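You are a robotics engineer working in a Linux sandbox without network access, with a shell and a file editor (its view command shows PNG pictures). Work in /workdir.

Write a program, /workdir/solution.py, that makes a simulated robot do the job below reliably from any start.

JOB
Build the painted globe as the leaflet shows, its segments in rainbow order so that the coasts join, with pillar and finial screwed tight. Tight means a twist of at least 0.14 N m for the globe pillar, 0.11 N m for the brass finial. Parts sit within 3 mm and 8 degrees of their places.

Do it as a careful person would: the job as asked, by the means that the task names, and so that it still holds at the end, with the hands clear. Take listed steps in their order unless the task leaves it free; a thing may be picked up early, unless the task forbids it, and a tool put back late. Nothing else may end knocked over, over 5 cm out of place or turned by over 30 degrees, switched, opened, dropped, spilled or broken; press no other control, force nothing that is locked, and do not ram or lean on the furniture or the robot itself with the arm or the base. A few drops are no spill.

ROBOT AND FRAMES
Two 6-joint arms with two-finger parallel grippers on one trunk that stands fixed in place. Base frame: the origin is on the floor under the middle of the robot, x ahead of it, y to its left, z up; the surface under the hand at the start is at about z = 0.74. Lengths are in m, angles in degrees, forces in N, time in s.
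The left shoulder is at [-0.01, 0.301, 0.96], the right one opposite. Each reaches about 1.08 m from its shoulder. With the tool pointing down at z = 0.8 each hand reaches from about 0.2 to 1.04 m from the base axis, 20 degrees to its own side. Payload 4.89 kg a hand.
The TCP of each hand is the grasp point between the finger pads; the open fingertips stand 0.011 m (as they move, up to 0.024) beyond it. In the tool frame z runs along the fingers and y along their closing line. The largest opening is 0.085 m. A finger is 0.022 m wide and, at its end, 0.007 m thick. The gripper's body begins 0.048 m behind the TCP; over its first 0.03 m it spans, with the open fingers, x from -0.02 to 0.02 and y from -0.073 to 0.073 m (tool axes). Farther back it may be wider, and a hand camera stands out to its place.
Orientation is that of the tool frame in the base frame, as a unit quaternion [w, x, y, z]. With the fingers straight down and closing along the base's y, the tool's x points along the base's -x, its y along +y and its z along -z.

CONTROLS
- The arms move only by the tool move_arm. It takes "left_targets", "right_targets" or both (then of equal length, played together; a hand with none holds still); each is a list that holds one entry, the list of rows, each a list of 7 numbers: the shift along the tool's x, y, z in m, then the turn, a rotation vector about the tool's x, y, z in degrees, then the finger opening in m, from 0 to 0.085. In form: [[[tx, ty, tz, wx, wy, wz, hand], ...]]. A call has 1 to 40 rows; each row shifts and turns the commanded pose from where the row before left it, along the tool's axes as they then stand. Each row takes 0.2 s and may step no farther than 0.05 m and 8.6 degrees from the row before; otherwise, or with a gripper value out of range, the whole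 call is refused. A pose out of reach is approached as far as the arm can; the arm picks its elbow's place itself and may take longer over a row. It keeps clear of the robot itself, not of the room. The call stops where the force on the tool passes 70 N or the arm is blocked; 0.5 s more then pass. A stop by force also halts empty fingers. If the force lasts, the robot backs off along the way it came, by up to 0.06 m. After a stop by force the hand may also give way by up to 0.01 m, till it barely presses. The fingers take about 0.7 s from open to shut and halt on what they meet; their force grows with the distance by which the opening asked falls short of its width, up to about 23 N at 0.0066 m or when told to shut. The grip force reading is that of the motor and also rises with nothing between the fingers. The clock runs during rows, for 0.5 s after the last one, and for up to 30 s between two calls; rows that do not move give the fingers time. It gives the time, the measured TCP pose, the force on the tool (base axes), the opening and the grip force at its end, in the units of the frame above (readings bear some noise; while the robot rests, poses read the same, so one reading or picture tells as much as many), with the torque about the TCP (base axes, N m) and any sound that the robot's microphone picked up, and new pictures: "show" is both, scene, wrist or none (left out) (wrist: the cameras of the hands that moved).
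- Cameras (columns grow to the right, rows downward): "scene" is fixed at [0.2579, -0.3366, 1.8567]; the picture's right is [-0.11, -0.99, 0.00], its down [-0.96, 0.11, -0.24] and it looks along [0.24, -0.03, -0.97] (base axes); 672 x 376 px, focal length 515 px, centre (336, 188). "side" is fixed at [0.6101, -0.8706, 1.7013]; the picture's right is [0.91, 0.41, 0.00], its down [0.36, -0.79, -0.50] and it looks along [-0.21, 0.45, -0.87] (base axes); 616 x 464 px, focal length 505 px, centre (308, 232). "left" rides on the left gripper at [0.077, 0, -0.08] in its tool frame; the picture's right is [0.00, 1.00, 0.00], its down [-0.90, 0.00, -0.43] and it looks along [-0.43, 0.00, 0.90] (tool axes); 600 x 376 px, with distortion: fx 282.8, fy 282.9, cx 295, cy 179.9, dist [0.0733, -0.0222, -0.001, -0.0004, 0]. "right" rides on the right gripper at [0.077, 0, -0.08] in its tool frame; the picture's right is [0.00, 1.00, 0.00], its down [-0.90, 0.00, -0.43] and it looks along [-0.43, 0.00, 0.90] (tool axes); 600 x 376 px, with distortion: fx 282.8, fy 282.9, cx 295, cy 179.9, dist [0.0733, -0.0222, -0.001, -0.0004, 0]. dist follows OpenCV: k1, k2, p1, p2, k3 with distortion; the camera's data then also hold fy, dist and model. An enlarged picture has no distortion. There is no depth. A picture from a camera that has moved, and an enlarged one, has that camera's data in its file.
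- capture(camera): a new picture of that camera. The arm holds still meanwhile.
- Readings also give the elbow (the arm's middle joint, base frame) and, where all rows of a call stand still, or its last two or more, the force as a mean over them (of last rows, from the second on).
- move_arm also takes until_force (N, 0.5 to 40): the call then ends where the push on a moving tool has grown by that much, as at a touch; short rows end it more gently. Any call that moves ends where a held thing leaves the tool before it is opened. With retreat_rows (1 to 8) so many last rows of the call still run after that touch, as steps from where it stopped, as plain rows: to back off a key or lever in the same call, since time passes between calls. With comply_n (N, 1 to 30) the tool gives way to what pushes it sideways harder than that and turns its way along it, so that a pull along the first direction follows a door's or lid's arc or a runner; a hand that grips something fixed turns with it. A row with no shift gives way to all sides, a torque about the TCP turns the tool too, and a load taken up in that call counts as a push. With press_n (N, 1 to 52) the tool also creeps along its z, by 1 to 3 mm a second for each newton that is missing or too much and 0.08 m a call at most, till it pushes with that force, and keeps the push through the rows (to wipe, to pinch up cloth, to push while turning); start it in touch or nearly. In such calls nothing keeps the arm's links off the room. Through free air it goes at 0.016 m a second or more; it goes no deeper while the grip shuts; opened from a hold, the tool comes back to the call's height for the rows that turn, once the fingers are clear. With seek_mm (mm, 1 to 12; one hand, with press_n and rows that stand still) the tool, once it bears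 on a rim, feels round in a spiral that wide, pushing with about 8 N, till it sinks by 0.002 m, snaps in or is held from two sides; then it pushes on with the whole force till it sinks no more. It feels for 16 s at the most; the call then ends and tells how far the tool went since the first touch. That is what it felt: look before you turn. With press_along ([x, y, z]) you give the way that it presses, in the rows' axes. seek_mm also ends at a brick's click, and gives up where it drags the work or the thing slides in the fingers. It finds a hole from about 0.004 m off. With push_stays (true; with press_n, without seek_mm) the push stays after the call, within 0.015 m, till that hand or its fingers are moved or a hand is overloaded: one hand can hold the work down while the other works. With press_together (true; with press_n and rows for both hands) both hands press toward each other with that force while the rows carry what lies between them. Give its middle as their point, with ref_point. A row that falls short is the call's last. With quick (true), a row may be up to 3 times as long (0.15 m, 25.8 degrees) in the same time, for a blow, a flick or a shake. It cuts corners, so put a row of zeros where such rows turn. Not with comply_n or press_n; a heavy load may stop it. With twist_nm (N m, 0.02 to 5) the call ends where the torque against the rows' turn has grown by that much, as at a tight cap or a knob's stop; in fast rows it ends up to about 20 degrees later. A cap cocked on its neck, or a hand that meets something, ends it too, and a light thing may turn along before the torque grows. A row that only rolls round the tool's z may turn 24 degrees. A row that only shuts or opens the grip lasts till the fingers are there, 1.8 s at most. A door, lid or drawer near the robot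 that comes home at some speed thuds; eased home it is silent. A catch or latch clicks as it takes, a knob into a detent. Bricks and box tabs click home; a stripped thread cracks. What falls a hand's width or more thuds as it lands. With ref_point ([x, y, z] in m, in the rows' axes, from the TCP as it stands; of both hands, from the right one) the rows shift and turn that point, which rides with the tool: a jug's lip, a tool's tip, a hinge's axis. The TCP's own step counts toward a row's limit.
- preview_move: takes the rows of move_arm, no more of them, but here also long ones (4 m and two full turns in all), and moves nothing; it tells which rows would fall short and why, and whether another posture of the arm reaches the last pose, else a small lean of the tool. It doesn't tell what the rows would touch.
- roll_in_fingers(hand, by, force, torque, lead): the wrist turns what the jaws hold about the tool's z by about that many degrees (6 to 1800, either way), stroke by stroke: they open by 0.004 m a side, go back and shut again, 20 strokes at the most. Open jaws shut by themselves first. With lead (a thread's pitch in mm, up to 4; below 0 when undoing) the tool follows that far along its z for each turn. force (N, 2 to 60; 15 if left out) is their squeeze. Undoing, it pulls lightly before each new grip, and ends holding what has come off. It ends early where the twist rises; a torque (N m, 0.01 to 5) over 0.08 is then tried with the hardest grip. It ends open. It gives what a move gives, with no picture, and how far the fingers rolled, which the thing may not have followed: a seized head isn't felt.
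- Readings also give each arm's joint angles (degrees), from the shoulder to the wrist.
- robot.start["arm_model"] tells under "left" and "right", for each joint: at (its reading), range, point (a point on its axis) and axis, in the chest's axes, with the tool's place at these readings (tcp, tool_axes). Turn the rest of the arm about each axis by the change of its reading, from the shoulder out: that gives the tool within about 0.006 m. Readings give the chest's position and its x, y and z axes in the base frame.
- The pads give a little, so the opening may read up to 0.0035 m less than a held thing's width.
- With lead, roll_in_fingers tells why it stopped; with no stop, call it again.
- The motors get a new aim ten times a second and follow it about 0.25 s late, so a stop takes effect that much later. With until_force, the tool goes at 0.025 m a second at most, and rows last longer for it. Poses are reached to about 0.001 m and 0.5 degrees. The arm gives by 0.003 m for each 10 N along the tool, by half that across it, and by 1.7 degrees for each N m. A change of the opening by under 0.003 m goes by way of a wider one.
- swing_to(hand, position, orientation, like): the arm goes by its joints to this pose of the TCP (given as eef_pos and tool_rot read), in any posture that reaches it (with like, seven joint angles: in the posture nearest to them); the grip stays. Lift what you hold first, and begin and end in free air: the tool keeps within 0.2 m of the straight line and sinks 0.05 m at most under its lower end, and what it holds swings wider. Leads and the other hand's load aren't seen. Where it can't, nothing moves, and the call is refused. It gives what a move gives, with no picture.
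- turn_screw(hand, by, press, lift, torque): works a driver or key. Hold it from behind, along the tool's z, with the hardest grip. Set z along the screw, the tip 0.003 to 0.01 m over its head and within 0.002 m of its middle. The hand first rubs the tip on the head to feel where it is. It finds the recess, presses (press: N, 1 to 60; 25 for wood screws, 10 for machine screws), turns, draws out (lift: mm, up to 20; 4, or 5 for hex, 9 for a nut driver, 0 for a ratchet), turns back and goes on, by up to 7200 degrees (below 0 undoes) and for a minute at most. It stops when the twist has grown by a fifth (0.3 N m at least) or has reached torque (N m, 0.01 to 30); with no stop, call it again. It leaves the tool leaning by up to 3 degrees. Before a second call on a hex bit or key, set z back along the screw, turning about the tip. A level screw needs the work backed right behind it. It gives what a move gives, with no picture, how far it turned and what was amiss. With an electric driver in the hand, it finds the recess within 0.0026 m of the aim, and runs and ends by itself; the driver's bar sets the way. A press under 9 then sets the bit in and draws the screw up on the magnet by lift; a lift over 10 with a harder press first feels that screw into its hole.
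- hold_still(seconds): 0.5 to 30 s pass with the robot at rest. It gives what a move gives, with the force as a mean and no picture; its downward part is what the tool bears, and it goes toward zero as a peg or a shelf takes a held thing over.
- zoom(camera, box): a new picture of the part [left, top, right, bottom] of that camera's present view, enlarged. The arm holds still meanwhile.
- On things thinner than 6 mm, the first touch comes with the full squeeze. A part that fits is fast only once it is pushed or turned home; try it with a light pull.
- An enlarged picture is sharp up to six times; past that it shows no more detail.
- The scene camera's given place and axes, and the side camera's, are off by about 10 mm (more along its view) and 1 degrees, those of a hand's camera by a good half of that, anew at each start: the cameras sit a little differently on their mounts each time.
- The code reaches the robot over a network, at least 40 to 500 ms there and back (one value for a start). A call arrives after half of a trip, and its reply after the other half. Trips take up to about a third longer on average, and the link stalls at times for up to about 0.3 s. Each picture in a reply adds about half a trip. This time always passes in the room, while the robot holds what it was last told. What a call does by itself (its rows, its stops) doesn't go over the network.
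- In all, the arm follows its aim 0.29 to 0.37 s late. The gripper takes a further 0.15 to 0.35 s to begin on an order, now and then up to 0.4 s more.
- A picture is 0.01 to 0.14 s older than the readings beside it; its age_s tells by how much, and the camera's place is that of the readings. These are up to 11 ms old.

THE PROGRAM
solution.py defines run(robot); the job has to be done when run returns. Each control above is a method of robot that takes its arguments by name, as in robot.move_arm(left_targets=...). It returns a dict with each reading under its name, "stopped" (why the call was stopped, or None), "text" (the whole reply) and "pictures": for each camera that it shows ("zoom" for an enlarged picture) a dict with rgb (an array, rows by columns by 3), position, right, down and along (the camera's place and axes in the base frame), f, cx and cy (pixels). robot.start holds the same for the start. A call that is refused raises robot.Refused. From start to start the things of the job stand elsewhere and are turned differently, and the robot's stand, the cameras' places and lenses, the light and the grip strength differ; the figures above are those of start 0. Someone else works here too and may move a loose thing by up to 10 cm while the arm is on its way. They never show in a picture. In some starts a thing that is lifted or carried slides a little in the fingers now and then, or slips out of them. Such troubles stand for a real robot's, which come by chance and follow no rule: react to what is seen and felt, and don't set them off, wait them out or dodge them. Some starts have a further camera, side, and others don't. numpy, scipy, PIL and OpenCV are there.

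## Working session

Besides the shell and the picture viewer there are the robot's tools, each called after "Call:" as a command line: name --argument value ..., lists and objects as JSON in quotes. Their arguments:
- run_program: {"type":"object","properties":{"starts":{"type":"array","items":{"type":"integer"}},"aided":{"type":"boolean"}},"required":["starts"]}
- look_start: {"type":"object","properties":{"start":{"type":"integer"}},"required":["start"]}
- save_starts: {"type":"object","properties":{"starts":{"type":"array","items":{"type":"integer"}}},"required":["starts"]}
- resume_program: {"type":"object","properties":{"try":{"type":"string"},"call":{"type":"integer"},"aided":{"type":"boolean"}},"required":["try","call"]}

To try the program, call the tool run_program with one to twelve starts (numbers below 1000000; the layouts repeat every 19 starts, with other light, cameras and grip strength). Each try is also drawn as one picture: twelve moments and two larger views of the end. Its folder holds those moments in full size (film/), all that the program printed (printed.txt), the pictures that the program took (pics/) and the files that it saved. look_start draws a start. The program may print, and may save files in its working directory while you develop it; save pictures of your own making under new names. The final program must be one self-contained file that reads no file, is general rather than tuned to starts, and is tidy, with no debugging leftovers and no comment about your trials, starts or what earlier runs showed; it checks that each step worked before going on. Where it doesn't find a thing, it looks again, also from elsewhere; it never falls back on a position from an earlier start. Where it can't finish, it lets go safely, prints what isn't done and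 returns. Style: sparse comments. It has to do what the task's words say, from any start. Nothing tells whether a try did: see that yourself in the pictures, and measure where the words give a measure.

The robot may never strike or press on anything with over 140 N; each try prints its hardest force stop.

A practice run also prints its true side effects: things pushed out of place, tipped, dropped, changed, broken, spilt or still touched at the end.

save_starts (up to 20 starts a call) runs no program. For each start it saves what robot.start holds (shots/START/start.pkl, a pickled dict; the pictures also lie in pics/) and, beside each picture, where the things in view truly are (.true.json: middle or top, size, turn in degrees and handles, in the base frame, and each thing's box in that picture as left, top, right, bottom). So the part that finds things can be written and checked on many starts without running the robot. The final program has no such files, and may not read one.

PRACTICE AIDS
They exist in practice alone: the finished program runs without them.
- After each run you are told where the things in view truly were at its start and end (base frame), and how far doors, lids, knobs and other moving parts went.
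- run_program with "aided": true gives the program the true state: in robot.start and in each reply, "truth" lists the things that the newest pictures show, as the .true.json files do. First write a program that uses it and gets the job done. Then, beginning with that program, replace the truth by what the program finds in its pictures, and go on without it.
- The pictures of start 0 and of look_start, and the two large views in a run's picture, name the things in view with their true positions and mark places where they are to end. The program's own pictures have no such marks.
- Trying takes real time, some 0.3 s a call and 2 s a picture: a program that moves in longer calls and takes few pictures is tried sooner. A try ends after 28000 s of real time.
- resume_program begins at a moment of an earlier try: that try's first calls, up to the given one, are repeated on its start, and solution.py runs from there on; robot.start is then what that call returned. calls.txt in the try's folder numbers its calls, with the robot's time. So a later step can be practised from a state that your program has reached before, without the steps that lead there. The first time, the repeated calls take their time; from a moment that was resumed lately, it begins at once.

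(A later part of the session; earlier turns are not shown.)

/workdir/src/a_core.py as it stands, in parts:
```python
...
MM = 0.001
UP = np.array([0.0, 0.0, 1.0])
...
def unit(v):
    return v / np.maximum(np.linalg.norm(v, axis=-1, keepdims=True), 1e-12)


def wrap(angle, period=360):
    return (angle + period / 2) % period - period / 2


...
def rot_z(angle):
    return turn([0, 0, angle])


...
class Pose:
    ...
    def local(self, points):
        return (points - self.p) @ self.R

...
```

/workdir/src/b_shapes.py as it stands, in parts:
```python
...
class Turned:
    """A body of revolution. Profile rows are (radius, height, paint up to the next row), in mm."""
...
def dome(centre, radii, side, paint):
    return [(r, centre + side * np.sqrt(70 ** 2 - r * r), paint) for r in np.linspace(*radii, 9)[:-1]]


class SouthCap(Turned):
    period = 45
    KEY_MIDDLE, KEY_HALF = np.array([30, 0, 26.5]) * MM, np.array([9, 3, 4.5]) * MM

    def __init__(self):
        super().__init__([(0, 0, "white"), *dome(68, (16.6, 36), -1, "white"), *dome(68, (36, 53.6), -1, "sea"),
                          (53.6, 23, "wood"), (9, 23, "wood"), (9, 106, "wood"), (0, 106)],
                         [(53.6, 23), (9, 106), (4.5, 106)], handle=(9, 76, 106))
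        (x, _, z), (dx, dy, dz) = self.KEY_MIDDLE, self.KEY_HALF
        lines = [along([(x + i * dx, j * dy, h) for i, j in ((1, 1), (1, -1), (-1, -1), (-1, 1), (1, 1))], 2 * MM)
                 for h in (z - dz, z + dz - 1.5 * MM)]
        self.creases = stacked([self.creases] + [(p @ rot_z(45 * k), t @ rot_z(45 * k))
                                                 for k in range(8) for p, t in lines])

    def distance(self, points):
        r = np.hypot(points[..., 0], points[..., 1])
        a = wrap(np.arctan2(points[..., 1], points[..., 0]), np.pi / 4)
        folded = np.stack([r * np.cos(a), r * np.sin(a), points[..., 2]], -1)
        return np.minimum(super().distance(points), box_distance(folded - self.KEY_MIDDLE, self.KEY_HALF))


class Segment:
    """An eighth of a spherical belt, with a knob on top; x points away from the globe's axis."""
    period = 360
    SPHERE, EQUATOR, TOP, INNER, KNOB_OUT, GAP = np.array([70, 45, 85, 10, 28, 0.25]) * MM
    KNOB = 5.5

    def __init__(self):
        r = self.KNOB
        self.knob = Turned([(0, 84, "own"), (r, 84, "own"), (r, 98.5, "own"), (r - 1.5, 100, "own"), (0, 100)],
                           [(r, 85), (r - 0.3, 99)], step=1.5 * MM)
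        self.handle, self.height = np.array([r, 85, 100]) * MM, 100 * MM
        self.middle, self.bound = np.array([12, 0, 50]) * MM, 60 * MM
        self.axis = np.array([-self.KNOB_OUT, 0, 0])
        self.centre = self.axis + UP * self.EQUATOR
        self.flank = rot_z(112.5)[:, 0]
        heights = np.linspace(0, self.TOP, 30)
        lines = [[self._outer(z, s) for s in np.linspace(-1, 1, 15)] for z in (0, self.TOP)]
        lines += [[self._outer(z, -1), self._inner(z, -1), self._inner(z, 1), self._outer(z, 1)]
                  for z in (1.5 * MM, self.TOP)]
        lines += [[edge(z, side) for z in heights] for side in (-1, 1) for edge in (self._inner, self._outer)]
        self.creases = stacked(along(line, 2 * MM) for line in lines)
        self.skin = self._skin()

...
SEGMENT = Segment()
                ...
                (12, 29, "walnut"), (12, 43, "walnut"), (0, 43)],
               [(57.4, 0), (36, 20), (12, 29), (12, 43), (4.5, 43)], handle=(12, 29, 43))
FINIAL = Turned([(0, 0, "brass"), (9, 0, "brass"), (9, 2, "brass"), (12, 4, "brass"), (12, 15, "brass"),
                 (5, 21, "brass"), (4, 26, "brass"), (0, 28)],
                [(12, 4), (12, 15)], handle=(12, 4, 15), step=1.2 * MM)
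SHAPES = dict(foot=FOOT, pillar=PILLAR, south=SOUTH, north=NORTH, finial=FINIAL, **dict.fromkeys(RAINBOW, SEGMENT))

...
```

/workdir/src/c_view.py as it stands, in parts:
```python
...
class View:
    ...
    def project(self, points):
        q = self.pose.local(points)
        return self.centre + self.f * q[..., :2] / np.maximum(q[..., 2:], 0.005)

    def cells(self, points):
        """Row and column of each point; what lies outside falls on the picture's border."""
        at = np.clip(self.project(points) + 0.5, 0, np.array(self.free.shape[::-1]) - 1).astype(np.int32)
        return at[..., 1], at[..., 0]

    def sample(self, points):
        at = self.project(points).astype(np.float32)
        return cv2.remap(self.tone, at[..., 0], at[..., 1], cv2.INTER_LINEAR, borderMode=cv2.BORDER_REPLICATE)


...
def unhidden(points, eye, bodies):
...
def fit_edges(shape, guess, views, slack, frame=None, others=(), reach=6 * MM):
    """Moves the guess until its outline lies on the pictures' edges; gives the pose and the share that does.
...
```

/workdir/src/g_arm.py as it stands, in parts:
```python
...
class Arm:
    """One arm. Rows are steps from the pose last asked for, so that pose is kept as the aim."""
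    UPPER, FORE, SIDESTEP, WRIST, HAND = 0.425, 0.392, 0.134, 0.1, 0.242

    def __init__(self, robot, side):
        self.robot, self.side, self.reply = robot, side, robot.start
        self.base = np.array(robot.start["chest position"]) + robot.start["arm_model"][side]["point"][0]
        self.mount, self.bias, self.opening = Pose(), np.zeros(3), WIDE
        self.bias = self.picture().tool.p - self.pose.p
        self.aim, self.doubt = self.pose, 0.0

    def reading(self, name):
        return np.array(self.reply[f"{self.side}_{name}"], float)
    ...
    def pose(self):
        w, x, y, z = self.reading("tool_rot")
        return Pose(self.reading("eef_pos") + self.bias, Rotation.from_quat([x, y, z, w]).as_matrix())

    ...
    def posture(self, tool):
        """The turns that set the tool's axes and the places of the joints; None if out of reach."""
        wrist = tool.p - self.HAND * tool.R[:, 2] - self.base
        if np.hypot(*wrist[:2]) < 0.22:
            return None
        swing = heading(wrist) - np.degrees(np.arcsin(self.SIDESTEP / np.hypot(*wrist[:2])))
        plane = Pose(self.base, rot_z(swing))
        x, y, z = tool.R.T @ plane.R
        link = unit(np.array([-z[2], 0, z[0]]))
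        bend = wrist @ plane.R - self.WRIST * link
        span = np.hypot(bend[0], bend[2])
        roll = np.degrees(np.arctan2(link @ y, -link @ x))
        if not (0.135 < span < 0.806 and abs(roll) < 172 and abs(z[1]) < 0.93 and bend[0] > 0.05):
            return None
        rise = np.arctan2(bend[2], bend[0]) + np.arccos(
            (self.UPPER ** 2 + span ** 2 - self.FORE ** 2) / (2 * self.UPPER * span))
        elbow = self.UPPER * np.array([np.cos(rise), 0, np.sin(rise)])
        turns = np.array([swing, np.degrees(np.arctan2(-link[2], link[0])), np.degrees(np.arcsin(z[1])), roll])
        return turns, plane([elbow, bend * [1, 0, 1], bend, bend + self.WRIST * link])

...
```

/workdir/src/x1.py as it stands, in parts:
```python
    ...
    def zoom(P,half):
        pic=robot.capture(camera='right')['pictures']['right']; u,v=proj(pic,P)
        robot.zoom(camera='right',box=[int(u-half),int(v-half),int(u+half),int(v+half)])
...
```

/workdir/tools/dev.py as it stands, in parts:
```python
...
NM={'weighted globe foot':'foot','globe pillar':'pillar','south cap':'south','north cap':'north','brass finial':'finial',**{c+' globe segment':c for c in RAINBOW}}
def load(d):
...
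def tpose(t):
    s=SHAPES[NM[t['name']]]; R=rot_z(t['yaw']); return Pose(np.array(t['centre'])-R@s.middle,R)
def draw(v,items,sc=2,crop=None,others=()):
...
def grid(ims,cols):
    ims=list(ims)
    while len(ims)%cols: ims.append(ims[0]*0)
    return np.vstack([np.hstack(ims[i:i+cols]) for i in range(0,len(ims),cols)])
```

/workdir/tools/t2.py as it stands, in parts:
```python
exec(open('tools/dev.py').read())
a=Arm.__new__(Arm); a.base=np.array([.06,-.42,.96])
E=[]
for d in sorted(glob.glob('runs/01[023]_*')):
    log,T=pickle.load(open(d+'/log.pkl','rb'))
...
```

View /workdir/v/a.png

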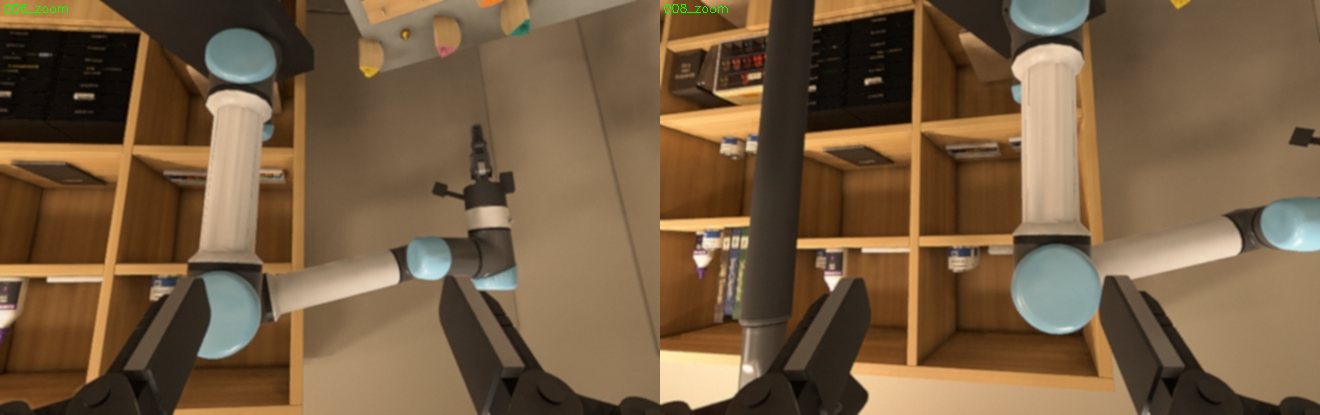

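```bash
cd /workdir && cat > tools/t3.py <<'EOF'
exec(open('tools/dev.py').read())
import json
J=[json.load(open(f)) for f in sorted(glob.glob('runs/014_start42/pics/*zoom.json'))[-2:]]
def tri(*uv):
    A=np.zeros((3,3));b=np.zeros(3)
    for j,(u,v) in zip(J,uv):
        d=unit(np.array(j['along'])+np.array(j['right'])*(u/1.1-j['cx'])/j['f']+np.array(j['down'])*(v/1.1-j['cy'])/j['f']); M=np.eye(3)-np.outer(d,d); A+=M; b+=M@j['position']
    return np.linalg.solve(A,b)*1000
print(tri((130,148),(258,118)),tri((114,271),(256,243)),tri((300,165),(430,122)),tri((298,270),(440,240)),tri((296,408),(447,383)))
ims=[]
for d in ('runs/013_start42','runs/013_start48','runs/013_start45','runs/013_start47','runs/013_start55','runs/013_start46'):
    S,C,T,m,pts=load(d); v=S[8]; im=(255*(v.rgb[...,::-1]/255.)**.6).astype(np.uint8).copy()
    for y in np.arange(-1.0,-.59,.05):
        for x in np.arange(.0,.36,.05):
            u=v.project(np.array([x,y,.74])).astype(int); cv2.circle(im,tuple(u),2,(0,0,255) if abs(y+.8)<.01 or abs(x-.2)<.01 else (0,255,0),-1)
    cv2.putText(im,d[-2:],(5,20),0,.7,(0,255,255),2); ims.append(im[:,:420]); print(d,len(pts))
cv2.imwrite('v/a.png',grid(ims,3))
EOF
python tools/t3.py
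```

```text
[-270.1  -368.53 1003.18] [-394.82 -465.56 1313.6 ] [  80.94 -631.26 1019.85] [  96.23 -608.22 1312.57] [  81.47 -639.02 1628.32]
runs/013_start42 752
runs/013_start48 914
runs/013_start45 998
runs/013_start47 822
runs/013_start55 1401
runs/013_start46 1160
```

View /workdir/v/a.png

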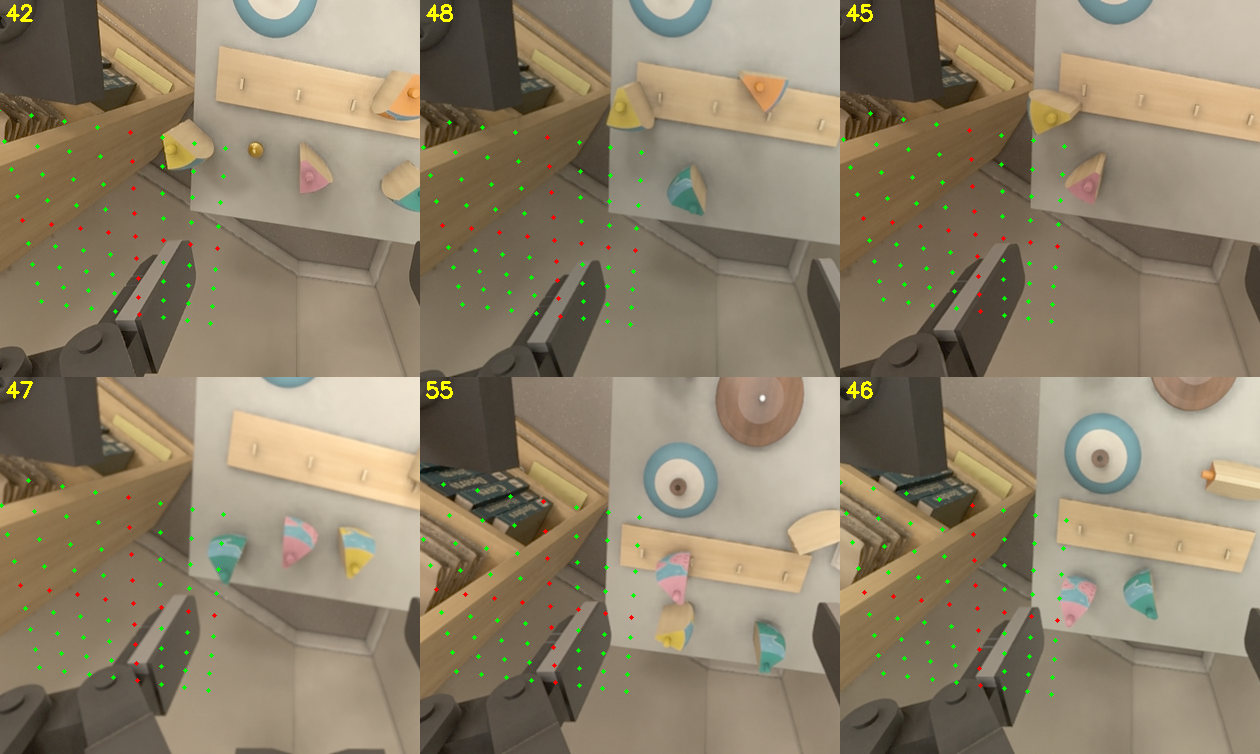

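```bash
cd /workdir && python - <<'EOF'
s=open('/workdir/src/g_arm.py').read()
s=s.replace("""        turns = np.array([swing,""","""        if swing < self.LEAST_SWING or plane.R @ elbow @ self.SHELF_SIDE > self.ELBOW_ROOM:
            return None
        turns = np.array([swing,""")
s=s.replace("0.134, 0.1, 0.242\n","0.134, 0.1, 0.242\n    SHELF_SIDE, ELBOW_ROOM, LEAST_SWING = np.array([-0.6, -0.8, 0]), 0.1, -61\n")
open('/workdir/src/g_arm.py','w').write(s)
EOF
cat > tools/t4.py <<'EOF'
exec(open('tools/dev.py').read())
acc={}; ex={}
for d in sorted(glob.glob('runs/01[023]_*')):
    S,C,T,m,pts=load(d); o=[]
    for t in T:
        n=NM.get(t['name'])
        if n in C and t['tilt']<3:
            g=tpose(t); s=SHAPES[n]
            p,q=fit_edges(s,g,C[n],[5,5,5,.1,.1,5]); o.append(f"{n} {((p.p-g.p)*1000).round(1)} {wrap(p.yaw-g.yaw):.1f} {q:.2f}")
            if s is SEGMENT or q<.5: continue
            st=0.00025; r,z=np.meshgrid(np.arange(0,.066,st),np.arange(.05,-.004,-st))
            G=np.zeros(r.shape)
            for v in C[n]:
                for a in np.arange(0,360,6):
                    e=rot_z(a); P=p(r[...,None]*e[:,0]+z[...,None]*UP); ac=unit(np.cross(p.R@e[:,1],P-v.pose.p))*.0004
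                    G+=np.minimum(np.linalg.norm(v.sample(P+ac)-v.sample(P-ac),axis=2),1.2)
            acc[n]=acc.get(n,0)+G; ex[n]=draw(C[n][0],[(s,p)],1.6,(440,440))
    print(d[-2:],len(pts),' | '.join(o))
ims=[]
for n,G in acc.items():
    im=cv2.applyColorMap(cv2.resize((255*(G-G.min())/(G.max()-G.min())).astype(np.uint8),None,fx=2,fy=2),cv2.COLORMAP_TURBO)
    for k in range(0,66,10): cv2.line(im,(k*8,0),(k*8,500),(90,90,90)); cv2.line(im,(0,400-k*8),(600,400-k*8),(90,90,90))
    cv2.polylines(im,[np.rint(SHAPES[n].profile*[8000,-8000]+[0,400]).astype(np.int32)],False,(255,255,255)); cv2.putText(im,n,(400,20),0,.7,(255,255,255)); ims.append(im)
    H=ndimage.gaussian_filter(G,1); pk=np.argwhere((H==ndimage.maximum_filter(H,11))); pk=sorted(pk,key=lambda a:-H[tuple(a)])[:7]
    print(n,[(float(j*.25),float(50-i*.25),round(float(H[i,j]/H.max()),2)) for i,j in pk])
cv2.imwrite('v/a.png',grid(ims,3))
EOF
time python tools/t4.py
```

```text
19 302 foot [ 0.4 -0.8 -0.5] 1.5 0.63 | orange [ 0.7 -0.4 -1. ] -0.4 0.78 | yellow [ 1.1 -1.  -1.3] 0.2 0.78 | finial [ 0.7 -0.5 -2.6] -2.4 0.80
24 480 south [-0.5 -1.2 -1.4] 2.0 0.80 | green [-0.3 -0.6 -0.8] 0.3 0.81 | blue [-0.4 -0.5 -0.8] 0.0 0.78 | pillar [-1.  -0.7 -1.1] 2.3 0.93
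26 255 south [-0.3  0.8 -1.5] 0.5 0.75 | orange [-1.   0.8 -1.1] -0.1 0.78 | teal [-0.7  0.6 -1.2] 0.5 0.78 | finial [-1.  -0.  -2.1] -2.5 0.84
29 315 foot [ 0.7 -0.5  0.3] -4.6 0.63 | teal [ 0.3  0.1 -1. ] 0.0 0.70 | pink [ 0.7 -0.3 -0.3] -0.1 0.74 | pillar [ 0.6 -0.5 -1.3] -0.5 0.88
38 1099 foot [-1.3  0.2 -0.3] 1.9 0.67 | pink [-1.2  0.6 -0.8] 0.3 0.85 | pillar [-0.8 -0.3 -1.4] 2.0 0.93
39 957 yellow [-0.8  0.7 -1.7] -0.3 0.78 | pillar [-0.3  1.2 -2.4] 1.9 0.94 | finial [-0.5  1.1 -2.7] 4.9 0.82
41 729 foot [ 1.1 -0.2  1.4] 2.2 0.65 | green [ 0.9 -0.8  0.6] 0.4 0.83 | pillar [ 1.2 -0.3 -0.6] 0.6 0.94
42 752 south [-0.6 -0.7 -0.8] 0.3 0.74 | teal [-1.2 -0.4 -0.4] -0.2 0.85 | finial [-0.7 -0.9 -1.4] -3.4 0.87
43 974 foot [-1.6 -0.5 -0.5] -3.1 0.67 | blue [-0.7 -0.2 -1.7] 0.0 0.81 | pillar [-1.6 -0.2 -1.9] 3.8 0.89
45 998 south [ 0.4  0.2 -0.9] 0.5 0.74 | green [-0.3 -0.  -0.2] -0.2 0.82 | north [-0.  -0.1  0.2] -1.9 0.96
46 1160 green [ 0.4  0.6 -0.5] -0.1 0.83 | north [ 0.9  0.6 -0.8] -2.9 0.89 | pillar [ 1.   0.6 -1.7] 2.7 0.95
47 822 foot [-0.4  0.8 -0.9] 2.9 0.64 | south [-0.4  0.2 -2.3] 2.0 0.75 | green [-0.3  1.  -1.9] 0.5 0.70
48 914 foot [-1.4 -0.  -1.2] 5.1 0.64 | yellow [-1.1  0.2 -2.3] -0.2 0.82 | pillar [-1.7  0.2 -2.3] 3.4 0.87
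50 1104 teal [-1.1 -0.4  0.6] 0.2 0.83 | north [-1.7 -0.1  1. ] -10.1 0.89 | pillar [-1.  -0.4 -0.1] -0.6 0.91
54 913 pink [-0.2 -0.7  0.3] -0.1 0.79 | north [ 0.4 -1.3  0.8] -2.2 0.96 | finial [ 0.2 -0.8 -1.1] -0.1 0.44
55 1401 yellow [ 1.2 -1.2 -0.9] -0.0 0.86 | north [ 1.  -1.2 -0.5] -0.3 0.98 | finial [ 1.3 -0.6 -1.6] 4.7 0.84
57 671 south [-0.   1.6 -1.5] 1.3 0.82 | pink [-0.2  1.2 -0.9] 0.5 0.86 | pillar [-0.1  0.5 -1.8] -1.7 0.95
foot [(3.0, 33.5, 1.0), (59.25, 11.0, 1.0), (0.0, 38.0, 0.91), (61.5, 6.25, 0.85), (3.75, 22.25, 0.85), (0.0, 16.0, 0.84), (0.0, 28.25, 0.82)]
finial [(1.5, 24.0, 1.0), (12.0, 14.75, 0.99), (0.0, 16.25, 0.94), (5.0, 25.25, 0.79), (12.5, 6.25, 0.79), (12.25, 2.0, 0.76), (14.0, 9.5, 0.76)]
south [(53.75, 22.25, 1.0), (9.25, 22.75, 0.65), (0.0, 4.25, 0.6), (22.75, 24.5, 0.36), (23.5, 29.25, 0.35), (9.5, 45.25, 0.34), (17.75, 44.75, 0.31)]
pillar [(18.75, 37.5, 1.0), (18.0, 40.5, 0.95), (21.25, 1.5, 0.87), (0.0, 32.25, 0.81), (4.25, 41.25, 0.73), (1.5, 34.75, 0.65), (0.0, -1.0, 0.59)]
north [(36.25, 20.0, 1.0), (4.0, 43.25, 0.99), (57.5, 0.0, 0.99), (12.0, 43.0, 0.88), (0.25, 49.75, 0.75), (12.25, 29.25, 0.7), (0.0, 36.25, 0.67)]
real	1m0.411s
user	1m2.059s
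sys	0m1.168s
```

View /workdir/v/a.png

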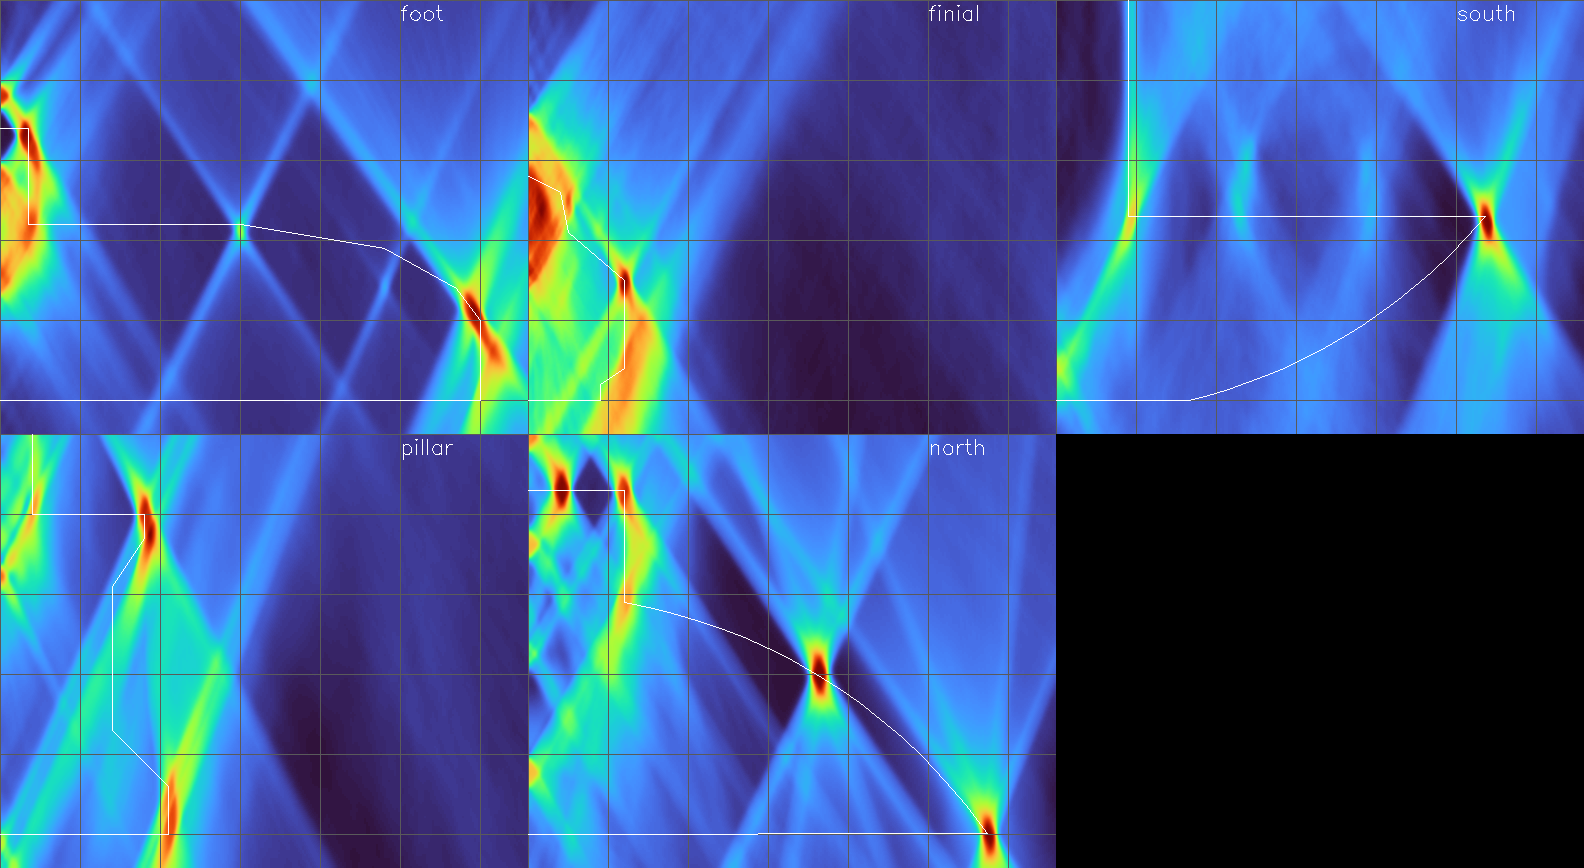

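```bash
cd /workdir && python - <<'EOF'
s=open('/workdir/src/b_shapes.py').read()
a=s.index('FOOT = '); b=s.index('SOUTH = ')
s=s[:a]+'''FOOT = Turned([(0, 0, "walnut"), (60, 0, "walnut"), (60, 10, "walnut"), (48, 15, "walnut"), (30, 22, "walnut"),
               (3.8, 22, "steel"), (3.8, 33, "steel"), (3, 34, "steel"), (0, 34)],
              [(60, 0), (60, 10), (30, 22), (3, 34)])
PILLAR = Turned([(0, 0, "walnut"), (21, 0, "walnut"), (21, 6, "walnut"), (14, 13, "walnut"), (14, 31, "walnut"),
                 (18, 37, "walnut"), (18, 40, "walnut"), (4, 40, "steel"), (4, 190, "steel"), (3, 190, "steel"),
                 (3, 199.3, "steel"), (2.3, 200, "steel"), (0, 200)],
                [(21, 0), (21, 6), (18, 40), (2.3, 200)], handle=(4, 155, 190))
'''+s[b:]
s=s.replace("np.array([30, 0, 26.5]) * MM, np.array([9, 3, 4.5]) * MM","np.array([31, 0, 26.5]) * MM, np.array([8, 2.5, 4.5]) * MM")
s=s.replace("""*dome(68, (16.6, 36), -1, "white"), *dome(68, (36, 53.6), -1, "sea"),
                          (53.6, 23, "wood"), (9, 23, "wood")""","""*dome(67, (20.3, 36), -1, "white"), *dome(67, (36, 53.6), -1, "sea"),
                          (53.6, 22, "wood"), (9, 22, "wood")""").replace("[(53.6, 23), (9, 106), (4.5, 106)]","[(53.6, 22), (9, 106), (4.3, 106)]").replace("(4.5, 43)","(4.3, 43)")
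s=s.replace("[70, 45, 85, 10, 28, 0.25]","[70, 45, 85, 10, 29, 0.25]").replace("np.array([12, 0, 50])","np.array([11, 0, 50])")
open('/workdir/src/b_shapes.py','w').write(s)
EOF
cat > tools/t4.py <<'EOF'
exec(open('tools/dev.py').read())
ims=[]
def crop(v,s,p,c,half,over=True):
    sc=half and 190/(half*v.f/np.linalg.norm(p(c)-v.pose.p))
    im=draw(v,[(s,p)] if over else [],sc); u=(v.project(p(c))+.5)*sc
    return cv2.getRectSubPix(im,(380,380),tuple(map(float,u)))
for d,n,c,h in [('013_start55','finial',[0,0,.014],.022),('013_start57','south',[0,0,.025],.045),('013_start57','pink',[.005,0,.085],.032),('013_start55','yellow',[.005,0,.085],.032)]:
    S,C,T,m,pts=load('runs/'+d); t=[t for t in T if NM.get(t['name'])==n][0]; s=SHAPES[n]
    p,q=fit_edges(s,tpose(t),C[n],[5,5,5,.1,.1,5]); print(n,q,p.yaw,t['yaw'])
    ims+=[crop(C[n][0],s,p,np.array(c),h),crop(C[n][2],s,p,np.array(c),h)]
cv2.imwrite('v/a.png',grid(ims,4))
log=pickle.load(open('runs/005_start2/log.pkl','rb')); print([l[0] for l in (log[0] if isinstance(log,tuple) else log)])
EOF
python tools/t4.py
```

```text
finial 0.840958605664488 77.66675358688741 73.0
south 0.9680911680911681 8.952703048101787 9.0
pink 0.8915318744053282 -73.4454850651139 -74.0
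yellow 0.8652416356877324 0.9900063399814475 1.0
['cal', 'calz', 'cal', 'calz', 'cal', 'calz', 'cal', 'calz', 'cal', 'calz', 'cal', 'calz', 'cal', 'calz', 'cal', 'calz', 'hand0_0.085', 'hand0_0.03', 'hand0_0.01', 'arm0', 'hand90_0.085', 'hand90_0.03', 'hand90_0.01', 'arm90', 'pre', 'inhand', 'globe pillar side', 'globe pillar side2', 'globe pillar under', 'pre', 'inhand', 'south cap side', 'south cap under', 'pre', 'inhand', 'teal globe segment side', 'teal globe segment side2', 'teal globe segment under', 'pre', 'inhand', 'north cap side', 'north cap under', 'pre', 'inhand', 'brass finial side', 'brass finial under']
```

View /workdir/v/a.png

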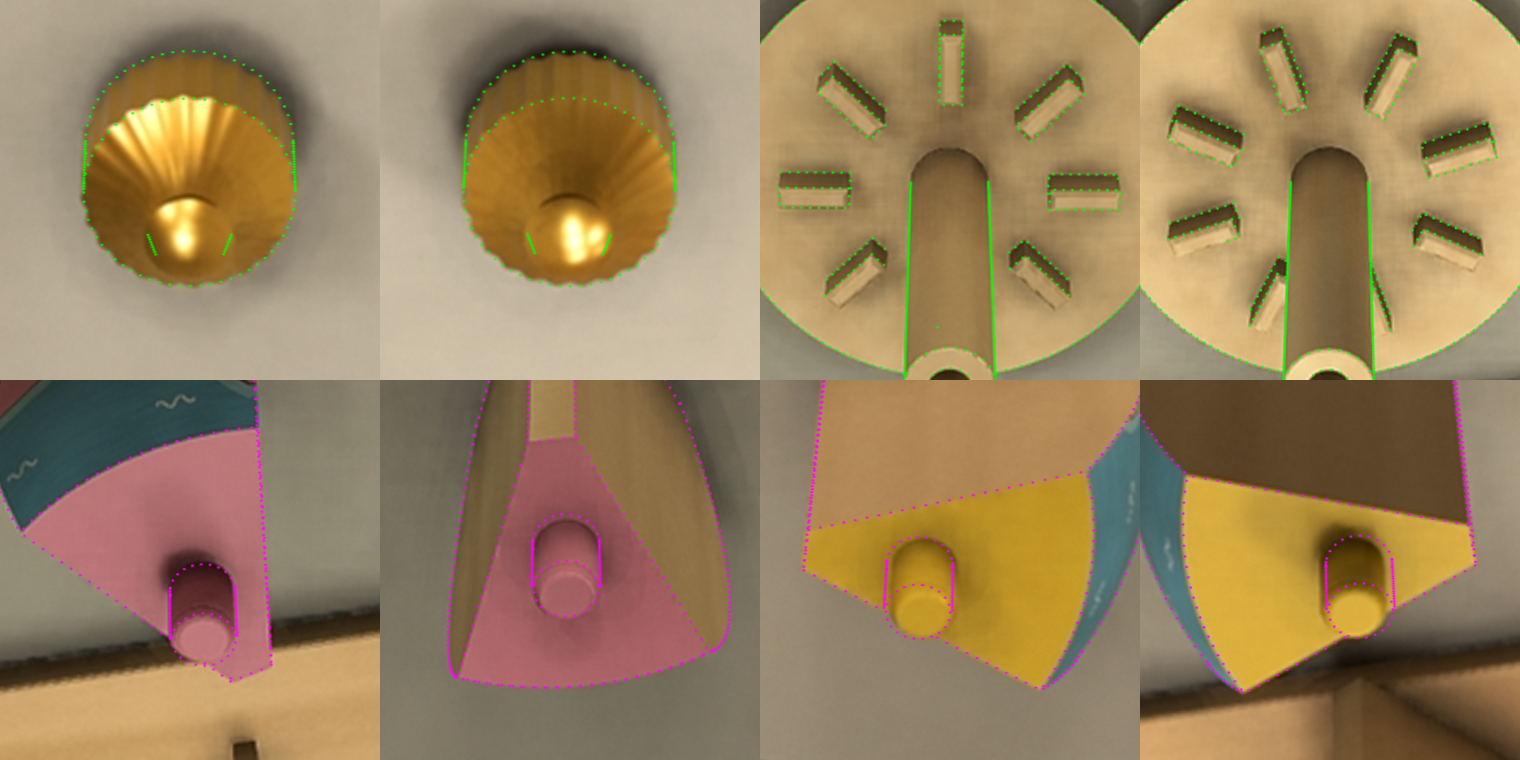

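```bash
cd /workdir && python - <<'EOF'
s=open('/workdir/src/b_shapes.py').read()
a=s.index('FINIAL = '); b=s.index('SHAPES = ')
s=s[:a]+'''FINIAL = Turned([(r, z, "brass") for r, z in ((0, 0), (9, 0), (9, 2), (12, 3), (12, 14), (4, 20), (5, 22), (5, 24),
                                              (4, 26), (2.5, 27.4), (0, 28))],
                [(12, 3), (12, 14)], handle=(12, 3, 14), step=1.2 * MM)
'''+s[b:]
s=s.replace("KNOB = 5.5","KNOB = 5.2").replace('(r, 98.5, "own"), (r - 1.5, 100, "own")','(r, 99, "own"), (r - 1, 100, "own")').replace("(r - 0.3, 99)]","(r - 0.5, 99.5)]")
open('/workdir/src/b_shapes.py','w').write(s)
EOF
cat > tools/t5.py <<'EOF'
exec(open('tools/dev.py').read())
D={}
for d in sorted(glob.glob('runs/01[023]_*')):
    S,C,T,m,pts=load(d)
    g=np.array([(x,y,.74) for x in np.arange(.35,.7,.01) for y in np.arange(-.65,.2,.01)])
    px=np.vstack([v.rgb[v.cells(g)][v.free[v.cells(g)]] for v in S]).astype(float)+1
    wb=np.median(px/px[:,1:2],axis=0); print(d[-2:],wb,np.median(px[:,1]),end=' | ')
    B={NM[t['name']]:tpose(t) for t in T if t['name'] in NM and t['tilt']<3}
    bodies=[(SHAPES[n],p) for n,p in B.items()]
    for v in S:
        im=cv2.GaussianBlur(v.rgb.astype(np.float32),(0,0),.8)/wb
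        c=v.cells(g); t=im[c][v.free[c]]; t=t[np.ptp(t,axis=1)<.15*t.max(1)]
        if len(t)<30: continue
        im/=np.median(t); D.setdefault('table',[]).append(t[::10]/np.median(t))
        for n,p in B.items():
            P,N,pa=SHAPES[n].skin; P=p(P); N=N@p.R.T
            ok=((unit(v.pose.p-P)*N).sum(1)>.35)&v.free[v.cells(P)]; ok[ok]=unhidden(P[ok],v.pose.p,bodies)
            for k in set(pa[ok]): D.setdefault(n if k=='own' else 'map_'+n if k=='map' else k,[]).append(im[v.cells(P[ok&(pa==k)])])
D={k:np.vstack(v) for k,v in D.items()}; pickle.dump(D,open('v/paints.pkl','wb')); print()
im=np.full((900,1500,3),255,np.uint8)
col=dict(red=(0,0,220),orange=(0,130,255),yellow=(0,220,230),green=(0,170,0),teal=(150,170,0),blue=(255,0,0),purple=(160,0,130),pink=(200,130,255),wood=(120,170,200),walnut=(20,40,80),sea=(255,190,90),brass=(0,110,110),table=(128,128,128))
R=[]
for k,x in sorted(D.items()):
    h=cv2.cvtColor(x[None].astype(np.float32),cv2.COLOR_RGB2HSV)[0]; h[:,0]=(h[:,0]+60)%360-60
    if not k.startswith('map'): print(k.ljust(7),len(x),*[np.percentile(h[:,i],[7,25,50,75,93]) for i in range(3)])
    if k in col: R+=[(a,col[k]) for a in h[np.random.permutation(len(h))[:1500]]]
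for i in np.random.permutation(len(R)):
    a,c=R[i]; u=int(np.interp(a[0],[-60,70,300],[0,900,1500])); cv2.circle(im,(u,int(440-a[1]*430)),1,c,-1); cv2.circle(im,(u,int(895-a[2]*220)),1,c,-1)
cv2.imwrite('v/a.png',im)
EOF
python tools/t5.py
```

```text
19 [1.09 1.   0.85] 148.0 | 24 [1.06 1.   0.86] 116.0 | 26 [1.06 1.   0.85] 147.0 | 29 [1.09 1.   0.81] 133.0 | 38 [1.07 1.   0.86] 135.0 | 39 [1.09 1.   0.86] 141.0 | 41 [1.08 1.   0.82] 144.0 | 42 [1.09 1.   0.85] 167.0 | 43 [1.05 1.   0.85] 163.0 | 45 [1.11 1.   0.84] 151.0 | 46 [1.05 1.   0.85] 177.0 | 47 [1.09 1.   0.85] 176.0 | 48 [1.05 1.   0.85] 135.0 | 50 [1.11 1.   0.85] 171.0 | 54 [1.05 1.   0.85] 158.0 | 55 [1.09 1.   0.85] 161.0 | 57 [1.05 1.   0.85] 148.0 | 
blue    2179 [221.34 222.39 223.18 224.09 225.96] [0.44 0.52 0.55 0.59 0.63] [0.8  0.91 0.99 1.06 1.15]
brass   16072 [35.16 37.73 39.34 41.22 45.5 ] [0.19 0.35 0.55 0.69 0.79] [0.56 0.67 0.79 0.94 1.24]
green   1567 [ 98.68 104.81 106.46 108.54 117.81] [0.33 0.38 0.42 0.47 0.5 ] [0.71 0.81 0.88 0.94 1.  ]
orange  2228 [22.89 24.69 26.04 27.3  28.72] [0.52 0.64 0.71 0.77 0.81] [0.96 1.09 1.2  1.29 1.42]
pink    2089 [-31.8  -26.22 -22.37 -19.36 -15.19] [0.27 0.31 0.34 0.37 0.4 ] [0.83 0.98 1.1  1.26 1.4 ]
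purple  1228 [258.64 263.6  265.25 267.38 272.06] [0.36 0.41 0.44 0.47 0.5 ] [0.79 0.93 1.05 1.16 1.22]
red     1629 [0.64 2.43 3.49 4.3  6.74] [0.46 0.54 0.58 0.64 0.67] [0.92 1.02 1.09 1.17 1.25]
sea     11287 [201.17 201.99 202.59 203.21 204.78] [0.21 0.4  0.47 0.5  0.51] [0.65 0.8  0.92 1.03 1.14]
steel   3845 [ 13.77  21.47  29.12  33.63 202.68] [0.02 0.06 0.11 0.17 0.3 ] [0.57 0.74 0.84 0.92 1.03]
table   29940 [ 20.95  56.72 213.74 221.91 234.41] [0.01 0.01 0.03 0.04 0.06] [0.75 0.9  1.01 1.1  1.2 ]
teal    1741 [170.45 175.22 176.92 178.49 180.29] [0.39 0.48 0.55 0.61 0.65] [0.51 0.61 0.69 0.78 0.93]
walnut  35343 [11.66 17.01 19.22 20.68 23.14] [0.15 0.27 0.36 0.42 0.46] [0.39 0.57 0.65 0.73 0.82]
white   6232 [-24.33   4.86  24.14 209.23 238.72] [0.01 0.02 0.03 0.06 0.14] [0.99 1.14 1.25 1.35 1.44]
wood    33888 [32.33 33.92 34.97 35.84 37.33] [0.22 0.28 0.33 0.38 0.43] [0.6  0.79 0.94 1.1  1.25]
yellow  1384 [45.45 46.6  47.54 48.25 49.83] [0.5  0.6  0.67 0.71 0.75] [0.86 0.99 1.09 1.21 1.35]
```

View /workdir/v/a.png

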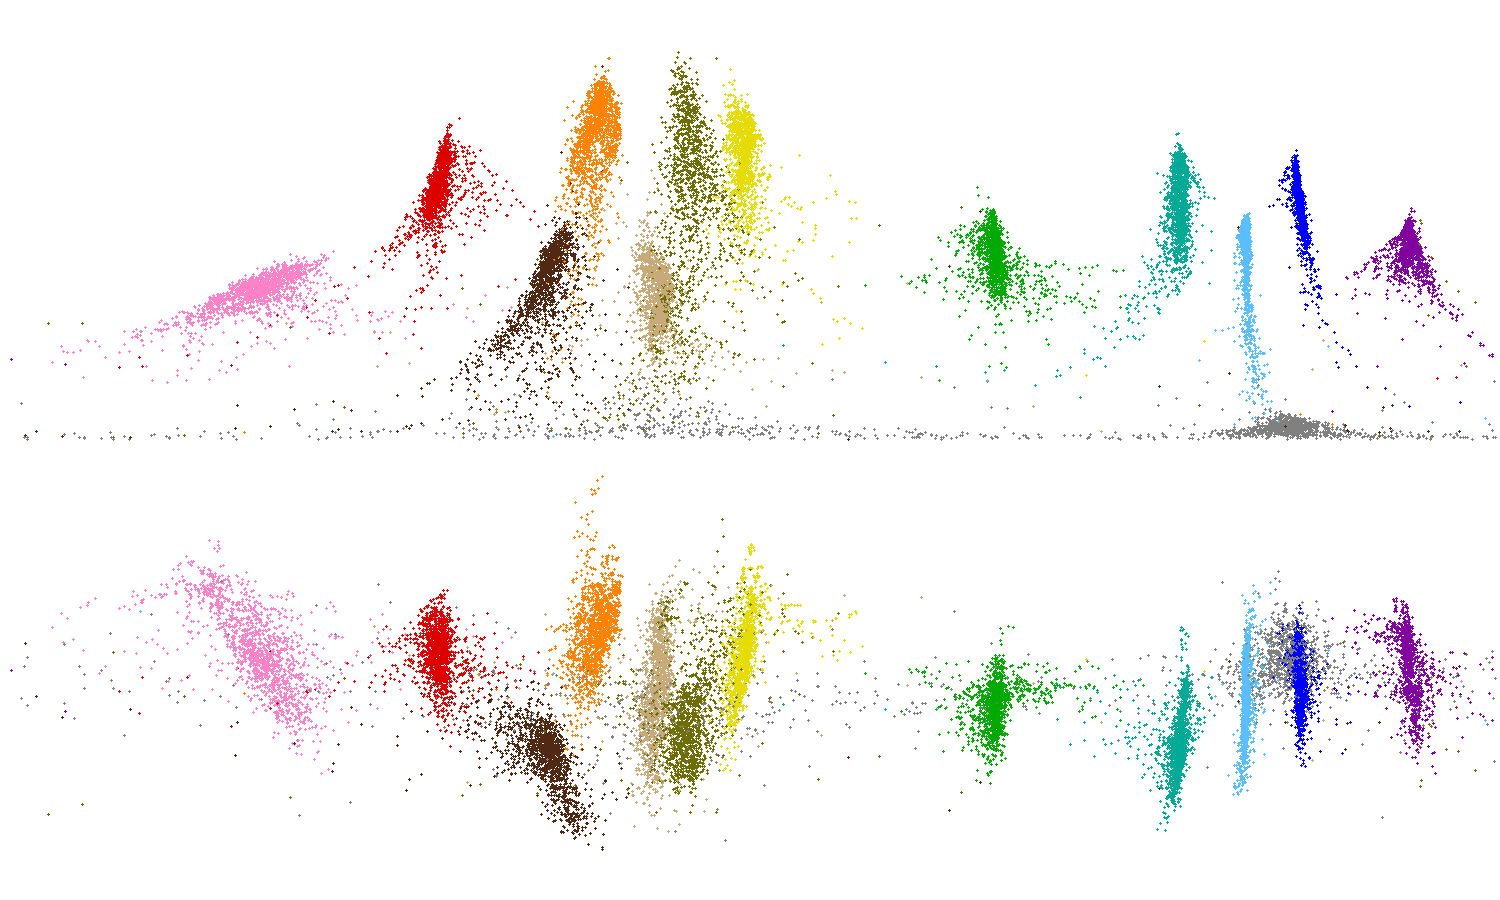

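```bash
cd /workdir && cat > tools/t6.py <<'EOF'
exec(open('tools/dev.py').read())
rng=np.random.default_rng(0)
for d in sorted(glob.glob('runs/01[23]_*')):
    S,C,T,m,pts=load(d)
    P=pts[(pts[:,2]>.75)&(pts[:,2]<1.02)&(pts[:,0]>.55)&(pts[:,0]<1.05)]
    for t in T:
        if t['name']=='leaflet':
            F=Pose([*t['centre'][:2],.74],rot_z(t['yaw']+90)); q=F.local(P); q=q[(abs(q[:,1])<.215)&(abs(q[:,0])<.1)]
            k=np.ones(len(q),bool)
            for lim in(.02,.01,.004,.002): c=np.polyfit(q[k,2],q[k,0],1); k=abs(np.polyval(c,q[:,2])-q[:,0])<lim
            print(d[-2:],t['centre'][:2],t['yaw'],k.sum(),len(q),round(np.degrees(np.arctan(c[0])),1),round(c[1]*1000),(q[k].min(0)*1000).round()[1:],(q[k].max(0)*1000).round()[1:])
EOF
python tools/t6.py
```

```text
38 [0.808, -0.304] -78.0 652 763 29.9 -99 [-208.   13.] [197. 263.]
38 [0.786, 0.28] -90.0 80 98 29.8 -99 [-193.   20.] [ 67. 232.]
39 [0.827, -0.234] -83.0 493 593 30.2 -100 [-177.   12.] [206. 256.]
41 [0.878, -0.265] -89.0 272 343 30.0 -100 [-207.   11.] [205. 218.]
42 [0.824, -0.263] -75.0 384 482 30.1 -101 [-193.   10.] [196. 232.]
43 [0.786, 0.23] -90.0 115 153 30.2 -100 [-196.   18.] [ 66. 225.]
43 [0.814, -0.243] -82.0 438 533 30.2 -100 [-169.   11.] [197. 250.]
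45 [0.806, -0.143] -95.0 527 677 30.1 -100 [-194.   11.] [197. 259.]
46 [0.786, 0.23] -90.0 107 140 30.5 -101 [-206.   12.] [133. 231.]
46 [0.811, -0.36] -91.0 488 675 30.1 -99 [-200.   11.] [205. 231.]
47 [0.816, -0.307] -92.0 409 503 30.0 -98 [-210.   10.] [201. 261.]
48 [0.796, -0.271] -90.0 393 493 30.1 -100 [-169.   11.] [197. 233.]
50 [0.882, -0.316] -82.0 446 552 29.9 -102 [-207.   10.] [195. 210.]
50 [0.836, 0.23] -90.0 148 187 30.3 -103 [-207.   12.] [ 66. 207.]
54 [0.874, -0.227] -81.0 397 485 30.0 -100 [-206.   10.] [198. 235.]
55 [0.773, -0.411] -89.0 565 728 30.0 -98 [-204.   12.] [206. 236.]
55 [0.786, 0.18] -90.0 272 336 29.9 -98 [-206.   10.] [204. 240.]
57 [0.808, -0.304] -78.0 299 391 29.7 -97 [-189.   10.] [213. 207.]
57 [0.786, 0.28] -90.0 51 69 29.7 -98 [-211.   12.] [139. 223.]
```

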